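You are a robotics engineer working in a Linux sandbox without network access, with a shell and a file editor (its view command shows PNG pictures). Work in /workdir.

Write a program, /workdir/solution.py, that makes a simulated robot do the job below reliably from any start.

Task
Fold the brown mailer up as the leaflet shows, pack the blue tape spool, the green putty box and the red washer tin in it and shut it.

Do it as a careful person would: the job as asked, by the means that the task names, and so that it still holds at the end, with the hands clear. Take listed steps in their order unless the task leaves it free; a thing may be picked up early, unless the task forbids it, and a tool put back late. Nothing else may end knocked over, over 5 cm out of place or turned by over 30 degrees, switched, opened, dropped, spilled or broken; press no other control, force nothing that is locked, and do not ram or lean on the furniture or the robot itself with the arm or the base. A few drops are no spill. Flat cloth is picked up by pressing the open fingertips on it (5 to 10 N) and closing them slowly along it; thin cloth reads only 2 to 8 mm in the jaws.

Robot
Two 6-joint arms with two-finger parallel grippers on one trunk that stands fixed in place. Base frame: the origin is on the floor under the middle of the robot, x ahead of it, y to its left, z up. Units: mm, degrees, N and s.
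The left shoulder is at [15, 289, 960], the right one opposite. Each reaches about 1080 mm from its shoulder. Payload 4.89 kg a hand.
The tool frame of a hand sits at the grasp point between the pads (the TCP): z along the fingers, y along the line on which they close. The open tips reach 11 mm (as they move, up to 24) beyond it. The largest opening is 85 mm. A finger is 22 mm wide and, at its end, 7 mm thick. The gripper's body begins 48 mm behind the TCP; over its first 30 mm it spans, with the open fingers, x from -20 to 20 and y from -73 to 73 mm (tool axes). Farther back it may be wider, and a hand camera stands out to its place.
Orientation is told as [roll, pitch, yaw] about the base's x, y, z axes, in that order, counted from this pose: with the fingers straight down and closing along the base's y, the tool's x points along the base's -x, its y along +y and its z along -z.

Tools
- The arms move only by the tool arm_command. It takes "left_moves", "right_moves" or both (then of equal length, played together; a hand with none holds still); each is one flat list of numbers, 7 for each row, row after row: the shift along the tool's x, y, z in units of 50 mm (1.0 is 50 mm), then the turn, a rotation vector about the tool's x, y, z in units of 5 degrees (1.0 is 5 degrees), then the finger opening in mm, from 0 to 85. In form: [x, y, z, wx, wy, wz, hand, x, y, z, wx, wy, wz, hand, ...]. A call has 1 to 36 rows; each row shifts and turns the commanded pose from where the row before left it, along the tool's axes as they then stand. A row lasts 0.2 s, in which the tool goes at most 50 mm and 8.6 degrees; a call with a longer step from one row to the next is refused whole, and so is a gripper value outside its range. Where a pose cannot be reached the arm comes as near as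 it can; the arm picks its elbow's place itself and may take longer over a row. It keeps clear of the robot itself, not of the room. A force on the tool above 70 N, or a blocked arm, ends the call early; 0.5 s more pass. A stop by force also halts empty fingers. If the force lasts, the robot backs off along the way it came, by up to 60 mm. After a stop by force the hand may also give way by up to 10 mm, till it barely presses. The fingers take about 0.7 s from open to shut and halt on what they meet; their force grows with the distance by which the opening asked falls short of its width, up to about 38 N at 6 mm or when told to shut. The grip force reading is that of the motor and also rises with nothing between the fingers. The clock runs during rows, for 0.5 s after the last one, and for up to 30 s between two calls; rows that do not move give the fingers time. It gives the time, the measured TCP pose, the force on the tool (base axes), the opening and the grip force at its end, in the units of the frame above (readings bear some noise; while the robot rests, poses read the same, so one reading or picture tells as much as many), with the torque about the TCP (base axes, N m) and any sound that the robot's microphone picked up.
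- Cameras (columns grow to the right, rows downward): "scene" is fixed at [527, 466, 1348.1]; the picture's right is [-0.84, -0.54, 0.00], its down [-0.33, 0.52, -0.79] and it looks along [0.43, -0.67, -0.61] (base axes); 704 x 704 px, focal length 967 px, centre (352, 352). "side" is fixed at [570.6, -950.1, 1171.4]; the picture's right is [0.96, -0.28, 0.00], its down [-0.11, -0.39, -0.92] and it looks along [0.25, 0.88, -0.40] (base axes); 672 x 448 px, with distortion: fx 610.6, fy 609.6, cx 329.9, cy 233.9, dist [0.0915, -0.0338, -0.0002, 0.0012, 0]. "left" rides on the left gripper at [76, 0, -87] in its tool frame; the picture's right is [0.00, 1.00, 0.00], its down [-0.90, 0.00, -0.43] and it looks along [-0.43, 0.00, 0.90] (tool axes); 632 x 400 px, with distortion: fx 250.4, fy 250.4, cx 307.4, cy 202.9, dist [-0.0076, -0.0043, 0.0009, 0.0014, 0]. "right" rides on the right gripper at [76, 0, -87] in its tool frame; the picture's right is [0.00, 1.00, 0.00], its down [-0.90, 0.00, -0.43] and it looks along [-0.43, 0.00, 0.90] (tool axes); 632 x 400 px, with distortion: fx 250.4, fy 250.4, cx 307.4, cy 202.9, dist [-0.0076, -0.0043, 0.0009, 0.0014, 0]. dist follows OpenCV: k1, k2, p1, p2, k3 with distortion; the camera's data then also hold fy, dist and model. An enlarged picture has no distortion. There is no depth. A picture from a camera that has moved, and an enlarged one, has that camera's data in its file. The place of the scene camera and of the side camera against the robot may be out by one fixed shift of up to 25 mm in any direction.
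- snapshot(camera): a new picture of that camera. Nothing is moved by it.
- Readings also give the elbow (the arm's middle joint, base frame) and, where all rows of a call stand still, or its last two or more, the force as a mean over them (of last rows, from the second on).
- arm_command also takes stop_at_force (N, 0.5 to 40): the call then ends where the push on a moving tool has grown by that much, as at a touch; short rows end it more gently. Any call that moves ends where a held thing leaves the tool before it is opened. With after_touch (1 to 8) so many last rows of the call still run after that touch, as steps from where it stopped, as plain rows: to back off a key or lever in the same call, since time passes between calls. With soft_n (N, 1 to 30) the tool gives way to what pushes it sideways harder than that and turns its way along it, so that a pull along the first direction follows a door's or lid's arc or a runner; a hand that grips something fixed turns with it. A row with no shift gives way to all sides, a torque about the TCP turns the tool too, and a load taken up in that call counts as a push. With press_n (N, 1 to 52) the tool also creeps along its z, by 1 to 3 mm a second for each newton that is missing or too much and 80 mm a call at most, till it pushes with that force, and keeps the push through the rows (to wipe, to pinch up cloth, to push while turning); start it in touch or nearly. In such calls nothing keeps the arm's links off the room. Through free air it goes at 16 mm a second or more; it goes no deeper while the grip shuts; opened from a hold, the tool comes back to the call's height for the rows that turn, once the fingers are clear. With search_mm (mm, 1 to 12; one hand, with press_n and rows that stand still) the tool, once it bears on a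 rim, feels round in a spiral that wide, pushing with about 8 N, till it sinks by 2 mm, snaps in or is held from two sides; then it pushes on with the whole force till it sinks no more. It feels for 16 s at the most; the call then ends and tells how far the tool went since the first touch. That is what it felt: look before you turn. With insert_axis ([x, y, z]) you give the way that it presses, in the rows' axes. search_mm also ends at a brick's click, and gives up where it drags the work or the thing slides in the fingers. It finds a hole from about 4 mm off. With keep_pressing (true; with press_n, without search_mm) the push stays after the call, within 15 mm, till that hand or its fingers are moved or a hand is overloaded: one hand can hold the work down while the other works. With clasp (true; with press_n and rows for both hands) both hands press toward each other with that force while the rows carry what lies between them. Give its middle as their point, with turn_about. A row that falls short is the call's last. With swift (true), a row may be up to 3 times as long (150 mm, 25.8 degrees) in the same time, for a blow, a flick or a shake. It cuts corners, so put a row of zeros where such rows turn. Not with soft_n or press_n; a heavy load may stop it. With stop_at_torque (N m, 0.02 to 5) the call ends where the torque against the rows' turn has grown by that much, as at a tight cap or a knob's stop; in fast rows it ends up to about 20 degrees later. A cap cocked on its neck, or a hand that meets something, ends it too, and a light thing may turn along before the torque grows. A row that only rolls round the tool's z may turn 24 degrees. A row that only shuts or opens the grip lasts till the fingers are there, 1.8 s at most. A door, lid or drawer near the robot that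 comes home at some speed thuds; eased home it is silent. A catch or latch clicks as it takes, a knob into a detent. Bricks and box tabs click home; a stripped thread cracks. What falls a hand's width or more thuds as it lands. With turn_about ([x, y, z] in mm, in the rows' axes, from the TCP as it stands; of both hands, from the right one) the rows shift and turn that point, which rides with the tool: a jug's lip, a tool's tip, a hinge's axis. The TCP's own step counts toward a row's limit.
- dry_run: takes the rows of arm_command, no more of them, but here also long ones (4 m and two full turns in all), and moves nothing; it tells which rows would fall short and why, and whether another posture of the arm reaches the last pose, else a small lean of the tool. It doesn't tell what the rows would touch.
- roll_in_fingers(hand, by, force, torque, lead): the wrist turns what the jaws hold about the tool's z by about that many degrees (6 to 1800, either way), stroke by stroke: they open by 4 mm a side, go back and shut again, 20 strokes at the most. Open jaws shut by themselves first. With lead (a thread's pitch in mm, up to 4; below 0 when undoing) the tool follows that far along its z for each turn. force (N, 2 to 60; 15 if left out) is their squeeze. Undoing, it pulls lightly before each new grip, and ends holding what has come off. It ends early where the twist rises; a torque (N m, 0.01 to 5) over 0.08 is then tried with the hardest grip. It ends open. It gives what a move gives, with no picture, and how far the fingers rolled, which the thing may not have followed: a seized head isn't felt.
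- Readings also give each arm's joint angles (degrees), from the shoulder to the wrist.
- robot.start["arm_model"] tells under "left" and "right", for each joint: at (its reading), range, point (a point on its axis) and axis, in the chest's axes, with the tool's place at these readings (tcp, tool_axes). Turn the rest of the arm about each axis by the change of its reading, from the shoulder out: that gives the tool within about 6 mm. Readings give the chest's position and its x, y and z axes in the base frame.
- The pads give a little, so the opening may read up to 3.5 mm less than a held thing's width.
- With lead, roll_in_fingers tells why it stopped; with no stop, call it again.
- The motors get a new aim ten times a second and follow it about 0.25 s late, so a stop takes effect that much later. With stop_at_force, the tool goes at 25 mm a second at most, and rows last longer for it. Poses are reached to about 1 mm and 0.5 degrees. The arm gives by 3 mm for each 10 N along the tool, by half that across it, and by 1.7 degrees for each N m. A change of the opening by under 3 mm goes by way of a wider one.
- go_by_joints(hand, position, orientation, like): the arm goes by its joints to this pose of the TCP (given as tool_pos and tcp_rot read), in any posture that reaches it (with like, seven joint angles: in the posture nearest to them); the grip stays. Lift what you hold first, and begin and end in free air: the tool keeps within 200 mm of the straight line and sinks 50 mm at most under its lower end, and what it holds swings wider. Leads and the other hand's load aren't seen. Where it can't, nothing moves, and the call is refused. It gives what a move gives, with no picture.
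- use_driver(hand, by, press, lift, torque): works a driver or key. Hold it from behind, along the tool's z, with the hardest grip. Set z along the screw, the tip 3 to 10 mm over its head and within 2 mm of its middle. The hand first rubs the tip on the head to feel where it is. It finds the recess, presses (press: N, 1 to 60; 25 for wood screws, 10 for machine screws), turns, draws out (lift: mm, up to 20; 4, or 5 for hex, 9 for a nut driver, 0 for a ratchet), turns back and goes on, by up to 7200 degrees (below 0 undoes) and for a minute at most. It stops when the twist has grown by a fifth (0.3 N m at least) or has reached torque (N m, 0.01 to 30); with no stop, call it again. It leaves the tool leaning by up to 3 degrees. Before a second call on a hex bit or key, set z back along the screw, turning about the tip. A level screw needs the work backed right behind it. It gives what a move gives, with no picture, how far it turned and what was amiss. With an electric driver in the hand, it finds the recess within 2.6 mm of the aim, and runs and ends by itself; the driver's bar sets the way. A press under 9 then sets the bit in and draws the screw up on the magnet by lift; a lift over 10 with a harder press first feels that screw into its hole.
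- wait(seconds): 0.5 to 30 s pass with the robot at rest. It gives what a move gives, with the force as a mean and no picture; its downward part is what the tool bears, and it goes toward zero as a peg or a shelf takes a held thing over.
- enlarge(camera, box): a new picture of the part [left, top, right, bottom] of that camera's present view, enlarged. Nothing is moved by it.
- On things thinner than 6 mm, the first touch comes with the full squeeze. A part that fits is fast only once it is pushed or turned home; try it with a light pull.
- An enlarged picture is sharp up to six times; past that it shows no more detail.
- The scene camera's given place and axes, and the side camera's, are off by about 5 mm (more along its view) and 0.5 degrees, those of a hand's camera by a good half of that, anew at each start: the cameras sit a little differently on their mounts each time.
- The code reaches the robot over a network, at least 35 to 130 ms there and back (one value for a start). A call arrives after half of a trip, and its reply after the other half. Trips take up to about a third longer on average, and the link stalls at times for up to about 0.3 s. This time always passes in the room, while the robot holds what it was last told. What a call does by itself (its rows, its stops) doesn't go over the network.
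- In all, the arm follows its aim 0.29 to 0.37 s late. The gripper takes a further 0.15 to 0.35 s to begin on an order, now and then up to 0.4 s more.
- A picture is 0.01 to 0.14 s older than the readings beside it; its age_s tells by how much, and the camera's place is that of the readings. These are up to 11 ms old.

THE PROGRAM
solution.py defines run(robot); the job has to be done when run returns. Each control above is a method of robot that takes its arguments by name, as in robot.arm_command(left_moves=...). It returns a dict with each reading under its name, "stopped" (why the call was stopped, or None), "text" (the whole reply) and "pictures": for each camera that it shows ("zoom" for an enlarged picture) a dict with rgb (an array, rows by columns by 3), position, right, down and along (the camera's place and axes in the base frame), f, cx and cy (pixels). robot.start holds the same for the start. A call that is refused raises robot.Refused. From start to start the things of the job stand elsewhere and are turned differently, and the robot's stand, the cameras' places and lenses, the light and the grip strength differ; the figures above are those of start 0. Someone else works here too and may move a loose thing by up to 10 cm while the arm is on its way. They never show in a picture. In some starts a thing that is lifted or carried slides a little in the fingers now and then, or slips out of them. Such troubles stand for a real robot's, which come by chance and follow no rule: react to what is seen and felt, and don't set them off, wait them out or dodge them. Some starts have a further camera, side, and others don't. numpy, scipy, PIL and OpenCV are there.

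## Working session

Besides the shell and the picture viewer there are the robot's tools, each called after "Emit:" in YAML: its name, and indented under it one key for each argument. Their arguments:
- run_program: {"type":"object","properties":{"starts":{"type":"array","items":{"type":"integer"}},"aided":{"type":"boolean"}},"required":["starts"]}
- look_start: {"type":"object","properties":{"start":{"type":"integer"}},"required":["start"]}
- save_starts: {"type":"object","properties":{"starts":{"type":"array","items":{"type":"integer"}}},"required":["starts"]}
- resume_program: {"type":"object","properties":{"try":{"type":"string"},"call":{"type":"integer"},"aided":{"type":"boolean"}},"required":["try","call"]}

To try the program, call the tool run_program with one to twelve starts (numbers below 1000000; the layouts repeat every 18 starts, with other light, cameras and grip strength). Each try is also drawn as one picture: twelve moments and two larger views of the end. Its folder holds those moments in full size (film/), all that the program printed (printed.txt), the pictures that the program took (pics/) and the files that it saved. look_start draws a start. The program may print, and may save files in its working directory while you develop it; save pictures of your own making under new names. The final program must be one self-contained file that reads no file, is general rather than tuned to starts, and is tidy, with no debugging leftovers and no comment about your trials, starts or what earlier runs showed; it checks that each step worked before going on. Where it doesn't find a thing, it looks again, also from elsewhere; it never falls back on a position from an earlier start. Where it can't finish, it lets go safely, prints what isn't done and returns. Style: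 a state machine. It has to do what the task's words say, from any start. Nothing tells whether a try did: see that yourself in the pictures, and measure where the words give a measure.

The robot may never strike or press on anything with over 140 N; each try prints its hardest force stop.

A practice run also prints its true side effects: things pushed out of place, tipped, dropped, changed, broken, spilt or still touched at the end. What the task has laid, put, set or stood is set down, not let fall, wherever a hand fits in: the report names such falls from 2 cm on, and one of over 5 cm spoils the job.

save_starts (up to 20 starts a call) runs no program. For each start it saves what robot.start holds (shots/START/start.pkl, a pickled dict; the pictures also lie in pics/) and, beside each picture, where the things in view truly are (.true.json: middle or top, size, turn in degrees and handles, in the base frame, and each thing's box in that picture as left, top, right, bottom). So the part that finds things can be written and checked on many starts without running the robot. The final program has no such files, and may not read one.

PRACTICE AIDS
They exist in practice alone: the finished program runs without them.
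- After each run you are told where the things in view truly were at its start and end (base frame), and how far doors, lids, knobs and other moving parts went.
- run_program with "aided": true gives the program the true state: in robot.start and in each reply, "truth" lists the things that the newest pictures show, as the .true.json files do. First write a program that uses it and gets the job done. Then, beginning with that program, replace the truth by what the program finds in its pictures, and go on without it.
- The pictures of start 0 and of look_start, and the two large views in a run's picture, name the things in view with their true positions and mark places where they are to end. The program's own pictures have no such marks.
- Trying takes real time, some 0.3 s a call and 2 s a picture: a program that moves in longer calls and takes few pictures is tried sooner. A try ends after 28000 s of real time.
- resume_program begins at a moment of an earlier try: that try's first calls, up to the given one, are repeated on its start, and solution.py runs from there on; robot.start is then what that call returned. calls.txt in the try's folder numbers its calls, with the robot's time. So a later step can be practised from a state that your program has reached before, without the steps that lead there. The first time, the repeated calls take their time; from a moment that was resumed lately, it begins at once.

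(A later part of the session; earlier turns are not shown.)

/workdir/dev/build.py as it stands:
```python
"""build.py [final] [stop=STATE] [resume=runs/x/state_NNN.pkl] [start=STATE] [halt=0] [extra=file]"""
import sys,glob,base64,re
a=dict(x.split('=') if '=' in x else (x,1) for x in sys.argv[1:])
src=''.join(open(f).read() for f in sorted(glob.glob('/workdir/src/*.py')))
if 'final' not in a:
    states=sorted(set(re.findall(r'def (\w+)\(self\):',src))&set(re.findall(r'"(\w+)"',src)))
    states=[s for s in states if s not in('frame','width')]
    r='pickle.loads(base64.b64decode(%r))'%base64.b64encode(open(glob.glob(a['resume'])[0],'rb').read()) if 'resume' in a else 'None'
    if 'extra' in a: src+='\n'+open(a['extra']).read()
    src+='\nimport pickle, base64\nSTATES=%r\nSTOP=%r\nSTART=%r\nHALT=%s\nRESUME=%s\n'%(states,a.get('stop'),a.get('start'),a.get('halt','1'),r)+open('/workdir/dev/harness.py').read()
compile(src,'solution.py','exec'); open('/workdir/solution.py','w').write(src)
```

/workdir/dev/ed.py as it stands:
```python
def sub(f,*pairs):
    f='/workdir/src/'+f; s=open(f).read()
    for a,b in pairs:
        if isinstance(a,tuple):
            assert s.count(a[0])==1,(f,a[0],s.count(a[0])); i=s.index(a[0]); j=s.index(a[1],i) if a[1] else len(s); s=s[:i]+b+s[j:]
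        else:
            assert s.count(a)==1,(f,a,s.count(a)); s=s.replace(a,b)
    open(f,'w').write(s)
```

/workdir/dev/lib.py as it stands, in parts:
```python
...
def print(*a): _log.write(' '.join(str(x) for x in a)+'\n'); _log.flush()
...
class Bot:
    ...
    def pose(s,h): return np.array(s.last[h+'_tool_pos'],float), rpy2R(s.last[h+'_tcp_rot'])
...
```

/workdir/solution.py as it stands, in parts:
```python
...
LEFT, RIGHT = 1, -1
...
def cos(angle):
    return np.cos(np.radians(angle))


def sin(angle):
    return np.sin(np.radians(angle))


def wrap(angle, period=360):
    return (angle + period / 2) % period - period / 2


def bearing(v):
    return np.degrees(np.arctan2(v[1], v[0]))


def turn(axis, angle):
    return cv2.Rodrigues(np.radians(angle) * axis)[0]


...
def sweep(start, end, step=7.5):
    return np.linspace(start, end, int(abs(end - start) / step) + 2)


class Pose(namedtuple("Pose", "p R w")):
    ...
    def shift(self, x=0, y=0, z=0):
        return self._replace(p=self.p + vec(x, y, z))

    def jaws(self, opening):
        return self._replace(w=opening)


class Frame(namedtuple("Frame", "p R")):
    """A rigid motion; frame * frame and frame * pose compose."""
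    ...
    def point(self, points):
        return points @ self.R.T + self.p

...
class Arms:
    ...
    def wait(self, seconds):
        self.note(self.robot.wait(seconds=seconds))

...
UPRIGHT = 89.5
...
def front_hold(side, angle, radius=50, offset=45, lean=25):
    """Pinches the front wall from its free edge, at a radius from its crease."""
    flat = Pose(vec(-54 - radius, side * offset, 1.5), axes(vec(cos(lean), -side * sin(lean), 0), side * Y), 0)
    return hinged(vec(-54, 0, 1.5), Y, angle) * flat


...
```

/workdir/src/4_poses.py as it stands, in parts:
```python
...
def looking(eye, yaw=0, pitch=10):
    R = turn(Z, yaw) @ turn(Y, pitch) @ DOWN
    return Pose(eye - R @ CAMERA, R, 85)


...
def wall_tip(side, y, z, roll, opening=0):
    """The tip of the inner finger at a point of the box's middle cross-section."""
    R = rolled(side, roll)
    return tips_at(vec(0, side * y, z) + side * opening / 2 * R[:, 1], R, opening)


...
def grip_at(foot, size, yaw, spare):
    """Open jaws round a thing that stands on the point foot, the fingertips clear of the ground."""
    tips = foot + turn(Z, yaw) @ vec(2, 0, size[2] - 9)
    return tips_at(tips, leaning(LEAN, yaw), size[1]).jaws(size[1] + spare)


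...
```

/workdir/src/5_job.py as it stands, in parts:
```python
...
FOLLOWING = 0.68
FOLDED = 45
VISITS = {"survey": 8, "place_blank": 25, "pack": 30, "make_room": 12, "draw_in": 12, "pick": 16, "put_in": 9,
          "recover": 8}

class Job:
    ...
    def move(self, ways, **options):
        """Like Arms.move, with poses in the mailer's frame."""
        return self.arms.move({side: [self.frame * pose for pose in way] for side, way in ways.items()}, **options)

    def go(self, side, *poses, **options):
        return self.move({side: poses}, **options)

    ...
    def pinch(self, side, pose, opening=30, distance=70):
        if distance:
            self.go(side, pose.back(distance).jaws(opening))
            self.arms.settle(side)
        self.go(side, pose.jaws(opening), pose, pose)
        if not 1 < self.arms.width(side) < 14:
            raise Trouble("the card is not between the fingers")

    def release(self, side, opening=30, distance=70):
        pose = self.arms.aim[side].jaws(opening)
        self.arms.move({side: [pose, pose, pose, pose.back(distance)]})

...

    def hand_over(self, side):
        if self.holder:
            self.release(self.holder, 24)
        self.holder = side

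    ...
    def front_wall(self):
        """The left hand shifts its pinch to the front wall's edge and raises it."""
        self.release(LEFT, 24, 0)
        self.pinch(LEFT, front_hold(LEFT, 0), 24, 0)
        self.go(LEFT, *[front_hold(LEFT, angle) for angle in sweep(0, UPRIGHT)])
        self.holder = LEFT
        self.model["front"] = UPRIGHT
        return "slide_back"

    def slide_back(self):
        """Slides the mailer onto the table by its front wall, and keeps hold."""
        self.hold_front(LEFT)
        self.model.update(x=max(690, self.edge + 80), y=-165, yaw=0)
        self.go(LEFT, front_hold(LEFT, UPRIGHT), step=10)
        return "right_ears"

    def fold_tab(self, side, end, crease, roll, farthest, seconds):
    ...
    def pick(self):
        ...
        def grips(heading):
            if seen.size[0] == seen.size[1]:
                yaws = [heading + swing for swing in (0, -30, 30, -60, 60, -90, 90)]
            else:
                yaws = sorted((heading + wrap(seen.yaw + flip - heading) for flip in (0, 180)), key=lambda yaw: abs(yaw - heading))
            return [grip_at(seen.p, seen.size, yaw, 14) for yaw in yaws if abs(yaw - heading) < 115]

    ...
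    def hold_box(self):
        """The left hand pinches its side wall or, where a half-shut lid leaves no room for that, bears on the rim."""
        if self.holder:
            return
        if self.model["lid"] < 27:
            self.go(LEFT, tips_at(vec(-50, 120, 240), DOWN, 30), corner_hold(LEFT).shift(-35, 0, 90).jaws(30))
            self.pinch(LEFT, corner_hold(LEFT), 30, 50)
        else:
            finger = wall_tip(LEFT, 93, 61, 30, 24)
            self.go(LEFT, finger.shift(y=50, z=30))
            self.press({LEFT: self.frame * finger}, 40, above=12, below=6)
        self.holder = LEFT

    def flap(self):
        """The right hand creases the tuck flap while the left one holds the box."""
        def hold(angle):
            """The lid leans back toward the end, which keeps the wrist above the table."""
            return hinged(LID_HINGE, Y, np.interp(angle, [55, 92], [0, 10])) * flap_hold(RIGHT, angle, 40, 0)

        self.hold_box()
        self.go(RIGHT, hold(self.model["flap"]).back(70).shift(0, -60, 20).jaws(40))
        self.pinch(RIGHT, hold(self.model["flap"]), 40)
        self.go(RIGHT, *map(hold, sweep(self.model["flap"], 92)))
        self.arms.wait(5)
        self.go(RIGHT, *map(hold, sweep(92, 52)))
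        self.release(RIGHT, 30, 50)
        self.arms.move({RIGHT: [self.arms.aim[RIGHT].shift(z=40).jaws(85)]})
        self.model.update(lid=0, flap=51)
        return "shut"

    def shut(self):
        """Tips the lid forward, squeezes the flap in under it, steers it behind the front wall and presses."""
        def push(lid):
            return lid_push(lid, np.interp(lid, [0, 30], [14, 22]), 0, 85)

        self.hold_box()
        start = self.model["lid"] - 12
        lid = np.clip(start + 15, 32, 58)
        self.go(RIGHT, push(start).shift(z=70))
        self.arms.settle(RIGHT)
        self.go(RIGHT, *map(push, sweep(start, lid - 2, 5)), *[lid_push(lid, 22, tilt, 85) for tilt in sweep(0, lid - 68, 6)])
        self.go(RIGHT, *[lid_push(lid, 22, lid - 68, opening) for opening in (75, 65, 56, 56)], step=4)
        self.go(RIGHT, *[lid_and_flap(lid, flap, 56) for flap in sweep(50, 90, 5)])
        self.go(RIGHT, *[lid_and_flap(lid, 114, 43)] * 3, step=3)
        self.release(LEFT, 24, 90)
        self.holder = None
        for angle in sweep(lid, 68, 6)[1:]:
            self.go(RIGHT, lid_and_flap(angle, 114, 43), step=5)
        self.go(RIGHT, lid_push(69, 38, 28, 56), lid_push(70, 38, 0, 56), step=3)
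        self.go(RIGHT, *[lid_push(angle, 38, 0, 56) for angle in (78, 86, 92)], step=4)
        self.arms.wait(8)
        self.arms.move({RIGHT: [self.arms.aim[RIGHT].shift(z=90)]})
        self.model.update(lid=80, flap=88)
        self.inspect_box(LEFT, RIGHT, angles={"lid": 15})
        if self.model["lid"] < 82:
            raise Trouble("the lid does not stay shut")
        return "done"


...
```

```bash
cd /workdir/dev; cat > /tmp/e.py <<'EOF'
from ed import sub
sub('5_job.py',
('''        self.go(side, pose.jaws(opening), pose, pose)
        if not 1''','''        self.go(side, pose.jaws(opening), pose, pose)
        self.check_pinch(side)

    def check_pinch(self, side):
        if not 1'''),
('''sweep(0, UPRIGHT)])
''','''sweep(0, UPRIGHT)])
        self.check_pinch(LEFT)
'''),
('''        self.go(LEFT, front_hold(LEFT, UPRIGHT), step=10)
''','''        self.go(LEFT, front_hold(LEFT, UPRIGHT), step=10)
        self.check_pinch(LEFT)
'''),
('''        self.arms.wait(5)
        self.go(RIGHT, *map(hold''','''        self.arms.wait(5)
        self.check_pinch(RIGHT)
        self.go(RIGHT, *map(hold'''),
('''FOLDED = 45
''','''FOLDED = 45
HALF_SHUT = 27
'''),
('''        if self.model["lid"] < 27:''','''        if self.model["lid"] < HALF_SHUT:'''),
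('''np.clip(start + 15, 32, 58)''','''np.clip(self.model["lid"], 32, 50)'''),
('''        self.release(LEFT, 24, 90)
        self.holder = None
''','''        if self.model["lid"] < HALF_SHUT:
            self.hand_over(None, 90)
'''),
('''        self.arms.move({RIGHT: [self.arms.aim[RIGHT].shift(z=90)]})
''','''        self.arms.move({RIGHT: [self.arms.aim[RIGHT].shift(z=90)]})
        self.hand_over(None)
'''),
('''    def hand_over(self, side):
        if self.holder:
            self.release(self.holder, 24)
''','''    def hand_over(self, side, distance=70):
        if self.holder:
            self.release(self.holder, 24, distance)
'''),
('''        start = self.model["lid"] - 12
        lid = np.clip(self.model["lid"], 32, 50)
''','''        lid = np.clip(self.model["lid"], 32, 50)
        start = min(self.model["lid"], lid) - 12
'''))
EOF
PYTHONPATH=.:$PYTHONPATH python3 /tmp/e.py; cd ..; python3 dev/build.py final; python3 - <<'EOF'
import ast,re
s=open('/workdir/solution.py').read(); t=ast.parse(s)
names=set()
for n in ast.walk(t):
    if isinstance(n,(ast.FunctionDef,ast.ClassDef)): names.add(n.name); names|={a.arg for a in getattr(n,'args',ast.arguments([],[],None,[],[],None,[])).args}
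    if isinstance(n,ast.Name) and isinstance(n.ctx,ast.Store): names.add(n.id)
    if isinstance(n,ast.Attribute) and isinstance(n.ctx,ast.Store): names.add(n.attr)
    if isinstance(n,ast.alias): names.add(n.asname or n.name)
print([n for n in names if len(re.findall(r'\b%s\b'%re.escape(n),s))<2])
print(len(s.splitlines()), [(i+1,len(l)) for i,l in enumerate(s.splitlines()) if len(l)>122])
for f in ast.walk(t):
    if isinstance(f,ast.FunctionDef):
        st={n.id for n in ast.walk(f) if isinstance(n,ast.Name) and isinstance(n.ctx,ast.Store)}|{a.arg for a in f.args.args}
        ld={n.id for n in ast.walk(f) if isinstance(n,ast.Name) and isinstance(n.ctx,ast.Load)}
        if st-ld-{'_','self'}: print(f.name, st-ld)
EOF
```

```text
['run', '__mul__']
1379 [(467, 124), (593, 124), (765, 124), (867, 128), (1089, 129), (1217, 131), (1345, 126)]
```

```bash
cd /workdir; awk 'length>120 {print FILENAME":"FNR": "$0}' src/*.py
```

```text
src/3_arms.py:58:             count = int(max(max(np.linalg.norm(leg[:3]) * 50 / step, np.linalg.norm(leg[3:6]) * 5 / 8) for leg in legs)) + 1
src/4_poses.py:85:     return wall_tip(side, 92 - 38 * sin(angle) + 9 * cos(angle), 59.5 + 38 * cos(angle) + np.interp(angle, [0, 70], [0, 4]),
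src/5_job.py:102:         """Lowers fingertips until they bear on something near the poses {side: pose}; tells how much higher that was."""
src/5_job.py:103:         self.arms.move({side: [pose.shift(z=above), pose.shift(z=above), pose.shift(z=10)] for side, pose in poses.items()})
src/5_job.py:205:             points = [Frame(start + part * shift, turn(Z, yaw + part * twist)).point(spot) for part in np.linspace(0, share, 4)]
src/5_job.py:427:             views = self.look_from({side: looking(eye, bearing(ray), 0), -side: self.frame * lookout(-side).shift(y=-side * 80)})
src/5_job.py:555:                 yaws = sorted((heading + wrap(seen.yaw + flip - heading) for flip in (0, 180)), key=lambda yaw: abs(yaw - heading))
src/5_job.py:683:         self.go(RIGHT, *map(push, sweep(start, lid - 2, 5)), *[lid_push(lid, 22, tilt, 85) for tilt in sweep(0, lid - 68, 6)])
```

```bash
cd /workdir/dev; cat > /tmp/e.py <<'EOF'
from ed import sub
sub('3_arms.py',
('''            count = int(max(max(np.linalg.norm(leg[:3]) * 50 / step, np.linalg.norm(leg[3:6]) * 5 / 8) for leg in legs)) + 1
''','''            distance = max(np.linalg.norm(leg[:3]) for leg in legs) * 50
            angle = max(np.linalg.norm(leg[3:6]) for leg in legs) * 5
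            count = int(max(distance / step, angle / 8)) + 1
'''))
sub('4_poses.py',
('''    return wall_tip(side, 92 - 38 * sin(angle) + 9 * cos(angle), 59.5 + 38 * cos(angle) + np.interp(angle, [0, 70], [0, 4]),
                    np.interp(angle, [60, 120], [30, 15]), 46)
''','''    y = 92 - 38 * sin(angle) + 9 * cos(angle)
    z = 59.5 + 38 * cos(angle) + np.interp(angle, [0, 70], [0, 4])
    return wall_tip(side, y, z, np.interp(angle, [60, 120], [30, 15]), 46)
'''))
sub('5_job.py',
('''"""Lowers fingertips until they bear on something near the poses {side: pose}; tells how much higher that was."""''',
 '''"""Lowers fingertips onto what is near the poses {side: pose}; tells how much higher they met it."""'''),
('''{side: [pose.shift(z=above), pose.shift(z=above), pose.shift(z=10)] for side''','''{side: [pose.shift(z=z) for z in (above, above, 10)] for side'''),
('''            points = [Frame(start + part * shift, turn(Z, yaw + part * twist)).point(spot) for part in np.linspace(0, share, 4)]
''','''            points = [Frame(start + part * shift, turn(Z, yaw + part * twist)).point(spot)
                      for part in np.linspace(0, share, 4)]
'''),
('''looking(eye, bearing(ray), 0), -side: self.frame''','''looking(eye, bearing(ray), 0),
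                                    -side: self.frame'''),
('''                yaws = [heading + swing for swing in (0, -30, 30, -60, 60, -90, 90)]
''','''                swings = (0, -30, 30, -60, 60, -90, 90)
'''),
('''                yaws = sorted((heading + wrap(seen.yaw + flip - heading) for flip in (0, 180)), key=lambda yaw: abs(yaw - heading))
            return [grip_at(seen.p, seen.size, yaw, 14) for yaw in yaws if abs(yaw - heading) < 115]
''','''                swings = sorted((wrap(seen.yaw + flip - heading) for flip in (0, 180)), key=abs)
            return [grip_at(seen.p, seen.size, heading + swing, 14) for swing in swings if abs(swing) < 115]
'''),
('''sweep(start, lid - 2, 5)), *[lid_push''','''sweep(start, lid - 2, 5)),
                *[lid_push'''))
EOF
PYTHONPATH=.:$PYTHONPATH python3 /tmp/e.py; cd ..; python3 dev/build.py final; awk 'length>120' solution.py; cp solution.py dev/final_061.py
```

```text
(no output)
```

Emit:
run_program:
  starts: [200,201,202,203,204,205,206,207,208,209,210,211]

```text
start 200: the program ran to its end; ended at 656 s after 310 calls; force stops 0; side effects: none; picture: runs/061_start200/film.png
truly, at the start (base frame, mm): brown mailer middle [761.0, -304.0, 721.0], turned -73.0 degrees; blue tape spool middle [881.0, 124.0, 728.0], turned 109.0 degrees; brown mailer inside top [765.0, -303.0, 723.0], turned -73.0 degrees; green putty box middle [912.0, -446.0, 729.0], turned -89.0 degrees; red washer tin middle [869.0, -60.0, 728.0], turned 1.0 degrees; brown mailer front wall middle [682.0, -327.0, 721.0], turned to 0.0 degrees (shut 90.0, open 0.0); brown mailer right front ear middle [715.0, -436.0, 721.0], turned to -0.0 degrees (shut 90.0, open 0.0); brown mailer left front ear middle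 [650.0, -218.0, 721.0], turned to -0.0 degrees (shut 90.0, open 0.0); brown mailer right outer wall middle [796.0, -421.0, 721.0], turned to -0.0 degrees (shut 90.0, open 0.0); brown mailer right wall top middle [805.0, -452.0, 721.0], turned to 0.0 degrees (shut 90.0, open 0.0); brown mailer right inner wall middle [814.0, -483.0, 721.0], turned to 0.0 degrees (shut 90.0, open 0.0); brown mailer left outer wall middle [726.0, -186.0, 721.0], turned to -0.0 degrees (shut 90.0, open 0.0); yellow screen middle [737.0, 305.0, 741.0], turned -90.0 degrees; brown mailer left wall top middle [717.0, -155.0, 721.0], turned to 0.0 degrees (shut 90.0, open 0.0); brown mailer back wall middle [841.0, -280.0, 721.0], turned to -0.0 degrees (shut 90.0, open 0.0); brown mailer right back ear middle [872.0, -389.0, 721.0], turned to 0.0 degrees (shut 90.0, open 0.0)
truly, at the end (base frame, mm): brown mailer middle [680.0, -166.0, 721.0], turned -90.0 degrees; blue tape spool middle [705.0, -123.0, 731.0], turned 129.0 degrees; brown mailer inside top [684.0, -166.0, 723.0], turned -90.0 degrees; green putty box middle [679.0, -222.0, 732.0], turned 5.0 degrees; red washer tin middle [662.0, -167.0, 731.0], turned 61.0 degrees; brown mailer right wall top middle [680.0, -256.0, 780.0], turned to 84.2 degrees (shut 90.0, open 0.0); brown mailer left wall top middle [680.0, -76.0, 780.0], turned to 86.1 degrees (shut 90.0, open 0.0); brown mailer right outer wall middle [680.0, -260.0, 751.0], turned to 89.5 degrees (shut 90.0, open 0.0); brown mailer left outer wall middle [680.0, -72.0, 751.0], turned to 89.5 degrees (shut 90.0, open 0.0); brown mailer right lid wing middle [680.0, -248.0, 757.0], turned to 89.4 degrees (shut 90.0, open 0.0); brown mailer right front ear middle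 [646.0, -256.0, 752.0], turned to 89.6 degrees (shut 90.0, open 0.0); brown mailer left lid wing middle [680.0, -84.0, 757.0], turned to 90.0 degrees (shut 90.0, open 0.0); brown mailer left front ear middle [647.0, -76.0, 752.0], turned to 89.7 degrees (shut 90.0, open 0.0); brown mailer right inner wall middle [680.0, -252.0, 752.0], turned to 95.1 degrees (shut 90.0, open 0.0); brown mailer left inner wall middle [680.0, -80.0, 751.0], turned to 93.2 degrees (shut 90.0, open 0.0); brown mailer right back ear middle [710.0, -256.0, 749.0], turned to 89.5 degrees (shut 90.0, open 0.0)
truly, parts that move: brown mailer front wall turns from 90 (shut) to 0 (open) degrees: 0 at the start, -0.2 to 89.5 on the way, 83.3 at the end; brown mailer right front ear turns from 90 (shut) to 0 (open) degrees: -0 at the start, -0 to 155.9 on the way, 89.6 at the end; brown mailer left front ear turns from 90 (shut) to 0 (open) degrees: -0 at the start, -0 to 152.8 on the way, 89.7 at the end; brown mailer right outer wall turns from 90 (shut) to 0 (open) degrees: -0 at the start, -0 to 90.4 on the way, 89.5 at the end; brown mailer right wall top turns from 90 (shut) to 0 (open) degrees: 0 at the start, -0.2 to 91.1 on the way, 84.2 at the end; brown mailer right inner wall turns from 90 (shut) to 0 (open) degrees: 0 at the start, 0 to 106 on the way, 95.1 at the end; brown mailer left outer wall turns from 90 (shut) to 0 (open) degrees: -0 at the start, -0 to 90.4 on the way, 89.5 at the end; brown mailer left wall top turns from 90 (shut) to 0 (open) degrees: 0 at the start, -0.2 to 99.5 on the way, 86.1 at the end
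The mailer is folded, packed and shut.

start 201: the program ran to its end; ended at 662 s after 317 calls; force stops 0; side effects: none; picture: runs/061_start201/film.png
truly, at the start (base frame, mm): brown mailer middle [719.0, -122.0, 721.0], turned -104.0 degrees; blue tape spool middle [941.0, 37.0, 728.0], turned 142.0 degrees; brown mailer inside top [723.0, -123.0, 723.0], turned -104.0 degrees; green putty box middle [966.0, -466.0, 729.0], turned 41.0 degrees; red washer tin middle [1007.0, -96.0, 728.0], turned -175.0 degrees; brown mailer left front ear middle [666.0, 7.0, 721.0], turned to -0.0 degrees (shut 90.0, open 0.0); brown mailer right inner wall middle [676.0, -304.0, 721.0], turned to 0.0 degrees (shut 90.0, open 0.0); brown mailer left inner wall middle [763.0, 59.0, 721.0], turned to 0.0 degrees (shut 90.0, open 0.0); brown mailer left wall top middle [755.0, 28.0, 721.0], turned to 0.0 degrees (shut 90.0, open 0.0); brown mailer right wall top middle [683.0, -273.0, 721.0], turned to 0.0 degrees (shut 90.0, open 0.0); brown mailer left outer wall middle [748.0, -3.0, 721.0], turned to -0.0 degrees (shut 90.0, open 0.0); brown mailer right outer wall middle [691.0, -241.0, 721.0], turned to -0.0 degrees (shut 90.0, open 0.0); brown mailer right back ear middle [772.0, -252.0, 721.0], turned to 0.0 degrees (shut 90.0, open 0.0); brown mailer front wall middle [639.0, -103.0, 721.0], turned to -0.0 degrees (shut 90.0, open 0.0); brown mailer right front ear middle [613.0, -213.0, 721.0], turned to -0.0 degrees (shut 90.0, open 0.0); brown mailer right lid wing middle [856.0, -261.0, 721.0], turned to 0.0 degrees (shut 90.0, open 0.0)
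truly, at the end (base frame, mm): brown mailer middle [686.0, -162.0, 721.0], turned -90.0 degrees; blue tape spool middle [711.0, -119.0, 731.0], turned 164.0 degrees; brown mailer inside top [690.0, -162.0, 723.0], turned -90.0 degrees; green putty box middle [689.0, -219.0, 732.0], turned 1.0 degrees; red washer tin middle [665.0, -162.0, 731.0], turned 166.0 degrees; brown mailer left wall top middle [686.0, -72.0, 780.0], turned to 88.7 degrees (shut 90.0, open 0.0); brown mailer right wall top middle [686.0, -252.0, 780.0], turned to 84.9 degrees (shut 90.0, open 0.0); brown mailer left outer wall middle [686.0, -69.0, 751.0], turned to 89.5 degrees (shut 90.0, open 0.0); brown mailer left front ear middle [653.0, -72.0, 752.0], turned to 89.4 degrees (shut 90.0, open 0.0); brown mailer left lid wing middle [687.0, -80.0, 756.0], turned to 90.7 degrees (shut 90.0, open 0.0); brown mailer right outer wall middle [686.0, -256.0, 751.0], turned to 89.5 degrees (shut 90.0, open 0.0); brown mailer left inner wall middle [686.0, -76.0, 751.0], turned to 90.5 degrees (shut 90.0, open 0.0); brown mailer right front ear middle [652.0, -252.0, 752.0], turned to 89.4 degrees (shut 90.0, open 0.0); brown mailer right lid wing middle [686.0, -243.0, 756.0], turned to 91.6 degrees (shut 90.0, open 0.0); brown mailer right inner wall middle [686.0, -248.0, 752.0], turned to 94.4 degrees (shut 90.0, open 0.0); brown mailer left back ear middle [716.0, -72.0, 749.0], turned to 89.5 degrees (shut 90.0, open 0.0)
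truly, parts that move: brown mailer left front ear turns from 90 (shut) to 0 (open) degrees: -0 at the start, -0 to 152.7 on the way, 89.4 at the end; brown mailer right inner wall turns from 90 (shut) to 0 (open) degrees: 0 at the start, 0 to 102.2 on the way, 94.4 at the end; brown mailer left inner wall turns from 90 (shut) to 0 (open) degrees: 0 at the start, 0 to 109.8 on the way, 90.5 at the end; brown mailer left wall top turns from 90 (shut) to 0 (open) degrees: 0 at the start, -0.1 to 99.3 on the way, 88.7 at the end; brown mailer right wall top turns from 90 (shut) to 0 (open) degrees: 0 at the start, -0.2 to 93.5 on the way, 84.9 at the end; brown mailer left outer wall turns from 90 (shut) to 0 (open) degrees: -0 at the start, -0 to 90.4 on the way, 89.5 at the end; brown mailer right outer wall turns from 90 (shut) to 0 (open) degrees: -0 at the start, -0 to 90.4 on the way, 89.5 at the end; brown mailer right back ear turns from 90 (shut) to 0 (open) degrees: 0 at the start, -34.8 to 150.9 on the way, 89.5 at the end
The mailer is folded, packed and shut.

start 202: the program ran to its end; ended at 690 s after 356 calls; force stops 0; side effects: none; picture: runs/061_start202/film.png
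truly, at the start (base frame, mm): brown mailer middle [705.0, -67.0, 721.0], turned -86.0 degrees; blue tape spool middle [994.0, 132.0, 728.0], turned -52.0 degrees; brown mailer inside top [709.0, -67.0, 723.0], turned -86.0 degrees; green putty box middle [914.0, -307.0, 729.0], turned 158.0 degrees; red washer tin middle [815.0, 152.0, 728.0], turned -103.0 degrees; brown mailer left inner wall middle [690.0, 119.0, 721.0], turned to 0.0 degrees (shut 90.0, open 0.0); brown mailer left wall top middle [693.0, 87.0, 721.0], turned to 0.0 degrees (shut 90.0, open 0.0); brown mailer left outer wall middle [695.0, 55.0, 721.0], turned to -0.0 degrees (shut 90.0, open 0.0); brown mailer left front ear middle [615.0, 40.0, 721.0], turned to -0.0 degrees (shut 90.0, open 0.0); brown mailer left back ear middle [777.0, 53.0, 721.0], turned to 0.0 degrees (shut 90.0, open 0.0); yellow screen middle [787.0, 405.0, 741.0], turned -90.0 degrees; brown mailer right front ear middle [632.0, -186.0, 721.0], turned to -0.0 degrees (shut 90.0, open 0.0); brown mailer right inner wall middle [719.0, -253.0, 721.0], turned to 0.0 degrees (shut 90.0, open 0.0); yellow screen middle [845.0, 405.0, 741.0], turned -90.0 degrees; brown mailer right wall top middle [717.0, -221.0, 721.0], turned to 0.0 degrees (shut 90.0, open 0.0); brown mailer right outer wall middle [714.0, -189.0, 721.0], turned to -0.0 degrees (shut 90.0, open 0.0)
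truly, at the end (base frame, mm): brown mailer middle [686.0, -161.0, 721.0], turned -90.0 degrees; blue tape spool middle [712.0, -118.0, 731.0], turned -33.0 degrees; brown mailer inside top [690.0, -161.0, 723.0], turned -90.0 degrees; green putty box middle [684.0, -216.0, 732.0], turned -178.0 degrees; red washer tin middle [668.0, -162.0, 731.0], turned -82.0 degrees; brown mailer right wall top middle [686.0, -251.0, 780.0], turned to 84.1 degrees (shut 90.0, open 0.0); brown mailer left wall top middle [686.0, -71.0, 780.0], turned to 85.6 degrees (shut 90.0, open 0.0); brown mailer right outer wall middle [686.0, -255.0, 751.0], turned to 89.5 degrees (shut 90.0, open 0.0); brown mailer right front ear middle [652.0, -251.0, 752.0], turned to 89.7 degrees (shut 90.0, open 0.0); brown mailer right lid wing middle [686.0, -242.0, 756.0], turned to 93.5 degrees (shut 90.0, open 0.0); brown mailer right inner wall middle [686.0, -248.0, 752.0], turned to 95.1 degrees (shut 90.0, open 0.0); brown mailer left outer wall middle [686.0, -68.0, 751.0], turned to 89.5 degrees (shut 90.0, open 0.0); brown mailer left lid wing middle [687.0, -79.0, 756.0], turned to 88.9 degrees (shut 90.0, open 0.0); brown mailer left front ear middle [653.0, -71.0, 752.0], turned to 89.8 degrees (shut 90.0, open 0.0); brown mailer left inner wall middle [686.0, -75.0, 752.0], turned to 93.6 degrees (shut 90.0, open 0.0); brown mailer right back ear middle [716.0, -251.0, 749.0], turned to 89.5 degrees (shut 90.0, open 0.0)
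truly, parts that move: brown mailer left inner wall turns from 90 (shut) to 0 (open) degrees: 0 at the start, 0 to 108.9 on the way, 93.6 at the end; brown mailer left wall top turns from 90 (shut) to 0 (open) degrees: 0 at the start, -0.1 to 99.2 on the way, 85.6 at the end; brown mailer left outer wall turns from 90 (shut) to 0 (open) degrees: -0 at the start, -0 to 90.3 on the way, 89.5 at the end; brown mailer left front ear turns from 90 (shut) to 0 (open) degrees: -0 at the start, -0 to 156.2 on the way, 89.8 at the end; brown mailer left back ear turns from 90 (shut) to 0 (open) degrees: 0 at the start, -22.4 to 145.7 on the way, 89.5 at the end; brown mailer right front ear turns from 90 (shut) to 0 (open) degrees: -0 at the start, -0 to 153.2 on the way, 89.7 at the end; brown mailer right inner wall turns from 90 (shut) to 0 (open) degrees: 0 at the start, 0 to 109.6 on the way, 95.1 at the end; brown mailer right wall top turns from 90 (shut) to 0 (open) degrees: 0 at the start, -0.1 to 90.9 on the way, 84.1 at the end
The mailer is folded, packed and shut.

start 203: the program ran to its end; ended at 671 s after 339 calls; force stops 0; side effects: none; picture: runs/061_start203/film.png
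truly, at the start (base frame, mm): brown mailer middle [785.0, -57.0, 721.0], turned -108.0 degrees; blue tape spool middle [835.0, 240.0, 728.0], turned 56.0 degrees; brown mailer inside top [789.0, -58.0, 723.0], turned -108.0 degrees; green putty box middle [862.0, -365.0, 729.0], turned 170.0 degrees; red washer tin middle [960.0, 193.0, 728.0], turned 89.0 degrees; yellow screen middle [787.0, 405.0, 741.0], turned -90.0 degrees; yellow screen middle [845.0, 405.0, 741.0], turned -90.0 degrees; brown mailer left front ear middle [743.0, 76.0, 721.0], turned to -0.0 degrees (shut 90.0, open 0.0); screen board middle [845.0, 405.0, 729.0], turned -90.0 degrees; brown mailer left inner wall middle [844.0, 120.0, 721.0], turned to 0.0 degrees (shut 90.0, open 0.0); red nozzle middle [730.0, 516.0, 731.0], turned -90.0 degrees; brown mailer left wall top middle [834.0, 90.0, 721.0], turned to 0.0 degrees (shut 90.0, open 0.0); yellow screen middle [903.0, 405.0, 741.0], turned -90.0 degrees; flush cap middle [805.0, 500.0, 733.0], turned -90.0 degrees; brown mailer right inner wall middle [727.0, -234.0, 721.0], turned to 0.0 degrees (shut 90.0, open 0.0); brown mailer right front ear middle [672.0, -139.0, 721.0], turned to -0.0 degrees (shut 90.0, open 0.0)
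truly, at the end (base frame, mm): brown mailer middle [685.0, -165.0, 721.0], turned -92.0 degrees; blue tape spool middle [709.0, -124.0, 731.0], turned 70.0 degrees; brown mailer inside top [689.0, -166.0, 723.0], turned -92.0 degrees; green putty box middle [682.0, -224.0, 732.0], turned -177.0 degrees; red washer tin middle [666.0, -168.0, 731.0], turned 101.0 degrees; brown mailer right wall top middle [682.0, -256.0, 780.0], turned to 80.8 degrees (shut 90.0, open 0.0); brown mailer left wall top middle [688.0, -75.0, 780.0], turned to 83.7 degrees (shut 90.0, open 0.0); brown mailer right outer wall middle [682.0, -259.0, 751.0], turned to 89.6 degrees (shut 90.0, open 0.0); brown mailer right front ear middle [648.0, -254.0, 752.0], turned to 89.6 degrees (shut 90.0, open 0.0); brown mailer right lid wing middle [683.0, -246.0, 756.0], turned to 94.5 degrees (shut 90.0, open 0.0); brown mailer right inner wall middle [682.0, -252.0, 752.0], turned to 98.4 degrees (shut 90.0, open 0.0); brown mailer left outer wall middle [688.0, -72.0, 751.0], turned to 89.5 degrees (shut 90.0, open 0.0); brown mailer left lid wing middle [689.0, -83.0, 756.0], turned to 89.0 degrees (shut 90.0, open 0.0); brown mailer left front ear middle [654.0, -74.0, 752.0], turned to 89.9 degrees (shut 90.0, open 0.0); brown mailer right back ear middle [712.0, -256.0, 749.0], turned to 89.5 degrees (shut 90.0, open 0.0); brown mailer left inner wall middle [688.0, -79.0, 752.0], turned to 95.6 degrees (shut 90.0, open 0.0)
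truly, parts that move: brown mailer left front ear turns from 90 (shut) to 0 (open) degrees: -0 at the start, -0 to 155.1 on the way, 89.9 at the end; brown mailer left inner wall turns from 90 (shut) to 0 (open) degrees: 0 at the start, 0 to 108.9 on the way, 95.6 at the end; brown mailer left wall top turns from 90 (shut) to 0 (open) degrees: 0 at the start, -0.1 to 99 on the way, 83.7 at the end; brown mailer right inner wall turns from 90 (shut) to 0 (open) degrees: 0 at the start, 0 to 110.3 on the way, 98.4 at the end; brown mailer right front ear turns from 90 (shut) to 0 (open) degrees: -0 at the start, -0 to 155.1 on the way, 89.6 at the end; brown mailer right wall top turns from 90 (shut) to 0 (open) degrees: 0 at the start, -0.2 to 90.3 on the way, 80.8 at the end; brown mailer right outer wall turns from 90 (shut) to 0 (open) degrees: -0 at the start, -0 to 90.4 on the way, 89.6 at the end; brown mailer right back ear turns from 90 (shut) to 0 (open) degrees: 0 at the start, -32.8 to 149.8 on the way, 89.5 at the end
The mailer is folded, packed and shut.

start 204: the program ran to its end; ended at 631 s after 293 calls; force stops 0; side effects: none; picture: runs/061_start204/film.png
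truly, at the start (base frame, mm): brown mailer middle [673.0, -175.0, 721.0], turned -91.0 degrees; blue tape spool middle [871.0, 153.0, 728.0], turned -26.0 degrees; brown mailer inside top [677.0, -175.0, 723.0], turned -91.0 degrees; green putty box middle [812.0, -443.0, 729.0], turned 46.0 degrees; red washer tin middle [951.0, 4.0, 728.0], turned -87.0 degrees; brown mailer right inner wall middle [670.0, -361.0, 721.0], turned to 0.0 degrees (shut 90.0, open 0.0); brown mailer right front ear middle [589.0, -287.0, 721.0], turned to -0.0 degrees (shut 90.0, open 0.0); brown mailer right wall top middle [670.0, -330.0, 721.0], turned to 0.0 degrees (shut 90.0, open 0.0); brown mailer right outer wall middle [671.0, -297.0, 721.0], turned to -0.0 degrees (shut 90.0, open 0.0); brown mailer left inner wall middle [676.0, 12.0, 721.0], turned to 0.0 degrees (shut 90.0, open 0.0); brown mailer left wall top middle [675.0, -20.0, 721.0], turned to 0.0 degrees (shut 90.0, open 0.0); brown mailer left outer wall middle [675.0, -52.0, 721.0], turned to -0.0 degrees (shut 90.0, open 0.0); brown mailer left front ear middle [593.0, -60.0, 721.0], turned to -0.0 degrees (shut 90.0, open 0.0); brown mailer right back ear middle [752.0, -290.0, 721.0], turned to 0.0 degrees (shut 90.0, open 0.0); brown mailer front wall middle [590.0, -173.0, 721.0], turned to -0.0 degrees (shut 90.0, open 0.0); brown mailer left back ear middle [756.0, -63.0, 721.0], turned to 0.0 degrees (shut 90.0, open 0.0)
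truly, at the end (base frame, mm): brown mailer middle [680.0, -163.0, 721.0], turned -91.0 degrees; blue tape spool middle [706.0, -122.0, 731.0], turned -12.0 degrees; brown mailer inside top [684.0, -163.0, 723.0], turned -91.0 degrees; green putty box middle [676.0, -222.0, 732.0], turned 3.0 degrees; red washer tin middle [661.0, -165.0, 731.0], turned -64.0 degrees; brown mailer left wall top middle [682.0, -73.0, 780.0], turned to 86.2 degrees (shut 90.0, open 0.0); brown mailer right wall top middle [678.0, -253.0, 779.0], turned to 91.2 degrees (shut 90.0, open 0.0); brown mailer right outer wall middle [678.0, -257.0, 751.0], turned to 89.5 degrees (shut 90.0, open 0.0); brown mailer left outer wall middle [682.0, -70.0, 751.0], turned to 89.6 degrees (shut 90.0, open 0.0); brown mailer right lid wing middle [678.0, -246.0, 756.0], turned to 88.9 degrees (shut 90.0, open 0.0); brown mailer left lid wing middle [682.0, -81.0, 756.0], turned to 90.2 degrees (shut 90.0, open 0.0); brown mailer left front ear middle [648.0, -72.0, 751.0], turned to 89.4 degrees (shut 90.0, open 0.0); brown mailer right front ear middle [645.0, -253.0, 751.0], turned to 89.4 degrees (shut 90.0, open 0.0); brown mailer left inner wall middle [682.0, -76.0, 751.0], turned to 93.9 degrees (shut 90.0, open 0.0); brown mailer right inner wall middle [678.0, -250.0, 751.0], turned to 88.1 degrees (shut 90.0, open 0.0); brown mailer right back ear middle [708.0, -254.0, 749.0], turned to 89.5 degrees (shut 90.0, open 0.0)
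truly, parts that move: brown mailer right inner wall turns from 90 (shut) to 0 (open) degrees: 0 at the start, 0 to 108.8 on the way, 88.1 at the end; brown mailer right front ear turns from 90 (shut) to 0 (open) degrees: -0 at the start, -0 to 152.8 on the way, 89.4 at the end; brown mailer right wall top turns from 90 (shut) to 0 (open) degrees: 0 at the start, -0.1 to 99 on the way, 91.2 at the end; brown mailer right outer wall turns from 90 (shut) to 0 (open) degrees: -0 at the start, -0 to 90.4 on the way, 89.5 at the end; brown mailer left inner wall turns from 90 (shut) to 0 (open) degrees: 0 at the start, 0 to 109.1 on the way, 93.9 at the end; brown mailer left wall top turns from 90 (shut) to 0 (open) degrees: 0 at the start, -0.2 to 99.2 on the way, 86.2 at the end; brown mailer left outer wall turns from 90 (shut) to 0 (open) degrees: -0 at the start, -0 to 90.4 on the way, 89.6 at the end; brown mailer left front ear turns from 90 (shut) to 0 (open) degrees: -0 at the start, -0 to 152.4 on the way, 89.4 at the end
The mailer is folded, packed and shut.

start 205: the program ran to its end; ended at 770 s after 369 calls; force stops 0; side effects: none; picture: runs/061_start205/film.png
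truly, at the start (base frame, mm): brown mailer middle [696.0, -150.0, 721.0], turned -73.0 degrees; blue tape spool middle [861.0, 174.0, 728.0], turned 157.0 degrees; brown mailer inside top [700.0, -148.0, 723.0], turned -73.0 degrees; green putty box middle [844.0, -326.0, 729.0], turned -89.0 degrees; red washer tin middle [917.0, 66.0, 728.0], turned -37.0 degrees; brown mailer right front ear middle [652.0, -282.0, 721.0], turned to -0.0 degrees (shut 90.0, open 0.0); brown mailer right inner wall middle [751.0, -328.0, 721.0], turned to 0.0 degrees (shut 90.0, open 0.0); brown mailer right wall top middle [742.0, -297.0, 721.0], turned to 0.0 degrees (shut 90.0, open 0.0); brown mailer right outer wall middle [732.0, -267.0, 721.0], turned to -0.0 degrees (shut 90.0, open 0.0); yellow screen middle [737.0, 405.0, 741.0], turned -90.0 degrees; yellow screen middle [795.0, 405.0, 741.0], turned -90.0 degrees; brown mailer front wall middle [617.0, -174.0, 721.0], turned to 0.0 degrees (shut 90.0, open 0.0); brown mailer right back ear middle [808.0, -234.0, 721.0], turned to 0.0 degrees (shut 90.0, open 0.0); screen board middle [795.0, 405.0, 729.0], turned -90.0 degrees; yellow screen middle [853.0, 405.0, 741.0], turned -90.0 degrees; flush cap middle [755.0, 500.0, 733.0], turned -90.0 degrees
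truly, at the end (base frame, mm): brown mailer middle [681.0, -68.0, 721.0], turned -87.0 degrees; blue tape spool middle [699.0, -28.0, 731.0], turned 174.0 degrees; brown mailer inside top [685.0, -68.0, 723.0], turned -87.0 degrees; green putty box middle [678.0, -127.0, 732.0], turned 2.0 degrees; red washer tin middle [659.0, -76.0, 731.0], turned -10.0 degrees; brown mailer left wall top middle [676.0, 22.0, 780.0], turned to 84.6 degrees (shut 90.0, open 0.0); brown mailer right wall top middle [685.0, -158.0, 780.0], turned to 81.4 degrees (shut 90.0, open 0.0); brown mailer left outer wall middle [676.0, 26.0, 751.0], turned to 89.5 degrees (shut 90.0, open 0.0); brown mailer right outer wall middle [685.0, -161.0, 751.0], turned to 89.6 degrees (shut 90.0, open 0.0); brown mailer left lid wing middle [677.0, 14.0, 756.0], turned to 89.7 degrees (shut 90.0, open 0.0); brown mailer left front ear middle [643.0, 20.0, 752.0], turned to 89.8 degrees (shut 90.0, open 0.0); brown mailer right lid wing middle [686.0, -150.0, 756.0], turned to 89.5 degrees (shut 90.0, open 0.0); brown mailer left inner wall middle [677.0, 18.0, 752.0], turned to 94.6 degrees (shut 90.0, open 0.0); brown mailer right front ear middle [652.0, -160.0, 752.0], turned to 89.4 degrees (shut 90.0, open 0.0); brown mailer right inner wall middle [685.0, -154.0, 752.0], turned to 97.8 degrees (shut 90.0, open 0.0); brown mailer left back ear middle [706.0, 24.0, 749.0], turned to 89.5 degrees (shut 90.0, open 0.0)
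truly, parts that move: brown mailer right front ear turns from 90 (shut) to 0 (open) degrees: -0 at the start, -0 to 147.5 on the way, 89.4 at the end; brown mailer right inner wall turns from 90 (shut) to 0 (open) degrees: 0 at the start, 0 to 109.7 on the way, 97.8 at the end; brown mailer right wall top turns from 90 (shut) to 0 (open) degrees: 0 at the start, -0.2 to 90.8 on the way, 81.4 at the end; brown mailer right outer wall turns from 90 (shut) to 0 (open) degrees: -0 at the start, -0 to 90.4 on the way, 89.6 at the end; brown mailer front wall turns from 90 (shut) to 0 (open) degrees: 0 at the start, -0.3 to 89.4 on the way, 83.1 at the end; brown mailer right back ear turns from 90 (shut) to 0 (open) degrees: 0 at the start, -34.2 to 149.7 on the way, 89.5 at the end; brown mailer right lid wing turns from 90 (shut) to 0 (open) degrees: 0 at the start, 0 to 152.2 on the way, 89.5 at the end; brown mailer back wall turns from 90 (shut) to 0 (open) degrees: -0 at the start, -0.2 to 150.2 on the way, 91.3 at the end
The mailer is folded, packed and shut.

start 206: the program ran to its end; ended at 688 s after 328 calls; force stops 0; side effects: none; picture: runs/061_start206/film.png
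truly, at the start (base frame, mm): brown mailer middle [718.0, -131.0, 721.0], turned -71.0 degrees; blue tape spool middle [885.0, 95.0, 728.0], turned 58.0 degrees; brown mailer inside top [722.0, -130.0, 723.0], turned -71.0 degrees; green putty box middle [876.0, -330.0, 729.0], turned -165.0 degrees; red washer tin middle [900.0, 181.0, 728.0], turned 166.0 degrees; brown mailer right front ear middle [677.0, -265.0, 721.0], turned to -0.0 degrees (shut 90.0, open 0.0); brown mailer right outer wall middle [758.0, -247.0, 721.0], turned to -0.0 degrees (shut 90.0, open 0.0); brown mailer right wall top middle [768.0, -278.0, 721.0], turned to 0.0 degrees (shut 90.0, open 0.0); brown mailer right inner wall middle [778.0, -308.0, 721.0], turned to 0.0 degrees (shut 90.0, open 0.0); brown mailer front wall middle [640.0, -158.0, 721.0], turned to 0.0 degrees (shut 90.0, open 0.0); brown mailer left inner wall middle [658.0, 45.0, 721.0], turned to 0.0 degrees (shut 90.0, open 0.0); brown mailer right back ear middle [832.0, -212.0, 721.0], turned to 0.0 degrees (shut 90.0, open 0.0); brown mailer left wall top middle [668.0, 15.0, 721.0], turned to 0.0 degrees (shut 90.0, open 0.0); brown mailer left front ear middle [604.0, -50.0, 721.0], turned to -0.0 degrees (shut 90.0, open 0.0); brown mailer left outer wall middle [679.0, -15.0, 721.0], turned to -0.0 degrees (shut 90.0, open 0.0); brown mailer back wall middle [797.0, -104.0, 721.0], turned to -0.0 degrees (shut 90.0, open 0.0)
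truly, at the end (base frame, mm): brown mailer middle [680.0, -163.0, 721.0], turned -90.0 degrees; blue tape spool middle [703.0, -122.0, 731.0], turned 76.0 degrees; brown mailer inside top [684.0, -163.0, 723.0], turned -90.0 degrees; green putty box middle [681.0, -222.0, 732.0], turned -170.0 degrees; red washer tin middle [660.0, -168.0, 731.0], turned -178.0 degrees; brown mailer left wall top middle [680.0, -73.0, 780.0], turned to 84.9 degrees (shut 90.0, open 0.0); brown mailer right wall top middle [680.0, -254.0, 780.0], turned to 81.2 degrees (shut 90.0, open 0.0); brown mailer left outer wall middle [680.0, -70.0, 751.0], turned to 89.5 degrees (shut 90.0, open 0.0); brown mailer right outer wall middle [680.0, -257.0, 751.0], turned to 89.6 degrees (shut 90.0, open 0.0); brown mailer left lid wing middle [680.0, -82.0, 756.0], turned to 90.5 degrees (shut 90.0, open 0.0); brown mailer right lid wing middle [680.0, -245.0, 756.0], turned to 90.0 degrees (shut 90.0, open 0.0); brown mailer left front ear middle [646.0, -73.0, 752.0], turned to 89.8 degrees (shut 90.0, open 0.0); brown mailer left inner wall middle [680.0, -77.0, 752.0], turned to 94.3 degrees (shut 90.0, open 0.0); brown mailer right inner wall middle [680.0, -250.0, 752.0], turned to 98.0 degrees (shut 90.0, open 0.0); brown mailer right front ear middle [646.0, -254.0, 752.0], turned to 89.4 degrees (shut 90.0, open 0.0); brown mailer left back ear middle [709.0, -73.0, 749.0], turned to 89.5 degrees (shut 90.0, open 0.0)
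truly, parts that move: brown mailer right front ear turns from 90 (shut) to 0 (open) degrees: -0 at the start, -0 to 152.9 on the way, 89.4 at the end; brown mailer right outer wall turns from 90 (shut) to 0 (open) degrees: -0 at the start, -0 to 90.4 on the way, 89.6 at the end; brown mailer right wall top turns from 90 (shut) to 0 (open) degrees: 0 at the start, -0.2 to 90.5 on the way, 81.2 at the end; brown mailer right inner wall turns from 90 (shut) to 0 (open) degrees: 0 at the start, 0 to 109.4 on the way, 98 at the end; brown mailer front wall turns from 90 (shut) to 0 (open) degrees: 0 at the start, -0.4 to 89.2 on the way, 83.1 at the end; brown mailer left inner wall turns from 90 (shut) to 0 (open) degrees: 0 at the start, 0 to 108.8 on the way, 94.3 at the end; brown mailer right back ear turns from 90 (shut) to 0 (open) degrees: 0 at the start, -36.1 to 150.7 on the way, 89.5 at the end; brown mailer left wall top turns from 90 (shut) to 0 (open) degrees: 0 at the start, -0.2 to 99.4 on the way, 84.9 at the end
The mailer is folded, packed and shut.

start 207: the program ran to its end; ended at 684 s after 310 calls; force stops 0; side effects: none; picture: runs/061_start207/film.png
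truly, at the start (base frame, mm): brown mailer middle [737.0, -153.0, 721.0], turned -108.0 degrees; blue tape spool middle [1005.0, 178.0, 728.0], turned -6.0 degrees; brown mailer inside top [740.0, -154.0, 723.0], turned -108.0 degrees; green putty box middle [885.0, -359.0, 729.0], turned 55.0 degrees; red washer tin middle [933.0, 7.0, 728.0], turned -9.0 degrees; brown mailer right inner wall middle [680.0, -330.0, 721.0], turned to 0.0 degrees (shut 90.0, open 0.0); brown mailer left front ear middle [693.0, -20.0, 721.0], turned to -0.0 degrees (shut 90.0, open 0.0); brown mailer right wall top middle [689.0, -300.0, 721.0], turned to 0.0 degrees (shut 90.0, open 0.0); brown mailer left inner wall middle [793.0, 25.0, 721.0], turned to 0.0 degrees (shut 90.0, open 0.0); brown mailer right outer wall middle [699.0, -269.0, 721.0], turned to -0.0 degrees (shut 90.0, open 0.0); brown mailer right front ear middle [624.0, -236.0, 721.0], turned to -0.0 degrees (shut 90.0, open 0.0); brown mailer left wall top middle [784.0, -5.0, 721.0], turned to 0.0 degrees (shut 90.0, open 0.0); brown mailer right back ear middle [780.0, -286.0, 721.0], turned to 0.0 degrees (shut 90.0, open 0.0); brown mailer left outer wall middle [774.0, -36.0, 721.0], turned to -0.0 degrees (shut 90.0, open 0.0); screen board middle [845.0, 405.0, 729.0], turned -90.0 degrees; red nozzle middle [730.0, 516.0, 731.0], turned -90.0 degrees
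truly, at the end (base frame, mm): brown mailer middle [694.0, -164.0, 721.0], turned -89.0 degrees; blue tape spool middle [720.0, -120.0, 731.0], turned 4.0 degrees; brown mailer inside top [698.0, -164.0, 723.0], turned -89.0 degrees; green putty box middle [694.0, -221.0, 732.0], turned 5.0 degrees; red washer tin middle [676.0, -164.0, 731.0], turned 17.0 degrees; brown mailer right wall top middle [695.0, -255.0, 780.0], turned to 84.3 degrees (shut 90.0, open 0.0); brown mailer left wall top middle [693.0, -74.0, 780.0], turned to 84.7 degrees (shut 90.0, open 0.0); brown mailer right outer wall middle [695.0, -258.0, 751.0], turned to 89.5 degrees (shut 90.0, open 0.0); brown mailer left outer wall middle [693.0, -71.0, 751.0], turned to 89.5 degrees (shut 90.0, open 0.0); brown mailer right lid wing middle [696.0, -246.0, 756.0], turned to 91.8 degrees (shut 90.0, open 0.0); brown mailer right front ear middle [661.0, -255.0, 752.0], turned to 89.8 degrees (shut 90.0, open 0.0); brown mailer left lid wing middle [694.0, -82.0, 756.0], turned to 89.4 degrees (shut 90.0, open 0.0); brown mailer right inner wall middle [695.0, -251.0, 752.0], turned to 95.0 degrees (shut 90.0, open 0.0); brown mailer left front ear middle [659.0, -75.0, 752.0], turned to 89.8 degrees (shut 90.0, open 0.0); brown mailer left inner wall middle [693.0, -78.0, 752.0], turned to 94.6 degrees (shut 90.0, open 0.0); brown mailer right back ear middle [725.0, -254.0, 749.0], turned to 89.5 degrees (shut 90.0, open 0.0)
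truly, parts that move: brown mailer right inner wall turns from 90 (shut) to 0 (open) degrees: 0 at the start, 0 to 108.7 on the way, 95 at the end; brown mailer left front ear turns from 90 (shut) to 0 (open) degrees: -0 at the start, -0 to 152.3 on the way, 89.8 at the end; brown mailer right wall top turns from 90 (shut) to 0 (open) degrees: 0 at the start, -0.1 to 90.9 on the way, 84.3 at the end; brown mailer left inner wall turns from 90 (shut) to 0 (open) degrees: 0 at the start, 0 to 109.4 on the way, 94.6 at the end; brown mailer right outer wall turns from 90 (shut) to 0 (open) degrees: -0 at the start, -0 to 89.9 on the way, 89.5 at the end; brown mailer right front ear turns from 90 (shut) to 0 (open) degrees: -0 at the start, -0 to 156.5 on the way, 89.8 at the end; brown mailer left wall top turns from 90 (shut) to 0 (open) degrees: 0 at the start, -0.2 to 99.4 on the way, 84.7 at the end; brown mailer right back ear turns from 90 (shut) to 0 (open) degrees: 0 at the start, -34.2 to 148.5 on the way, 89.5 at the end
The mailer is folded, packed and shut.

start 208: the program ran to its end; ended at 680 s after 316 calls; force stops 0; side effects: none; picture: runs/061_start208/film.png
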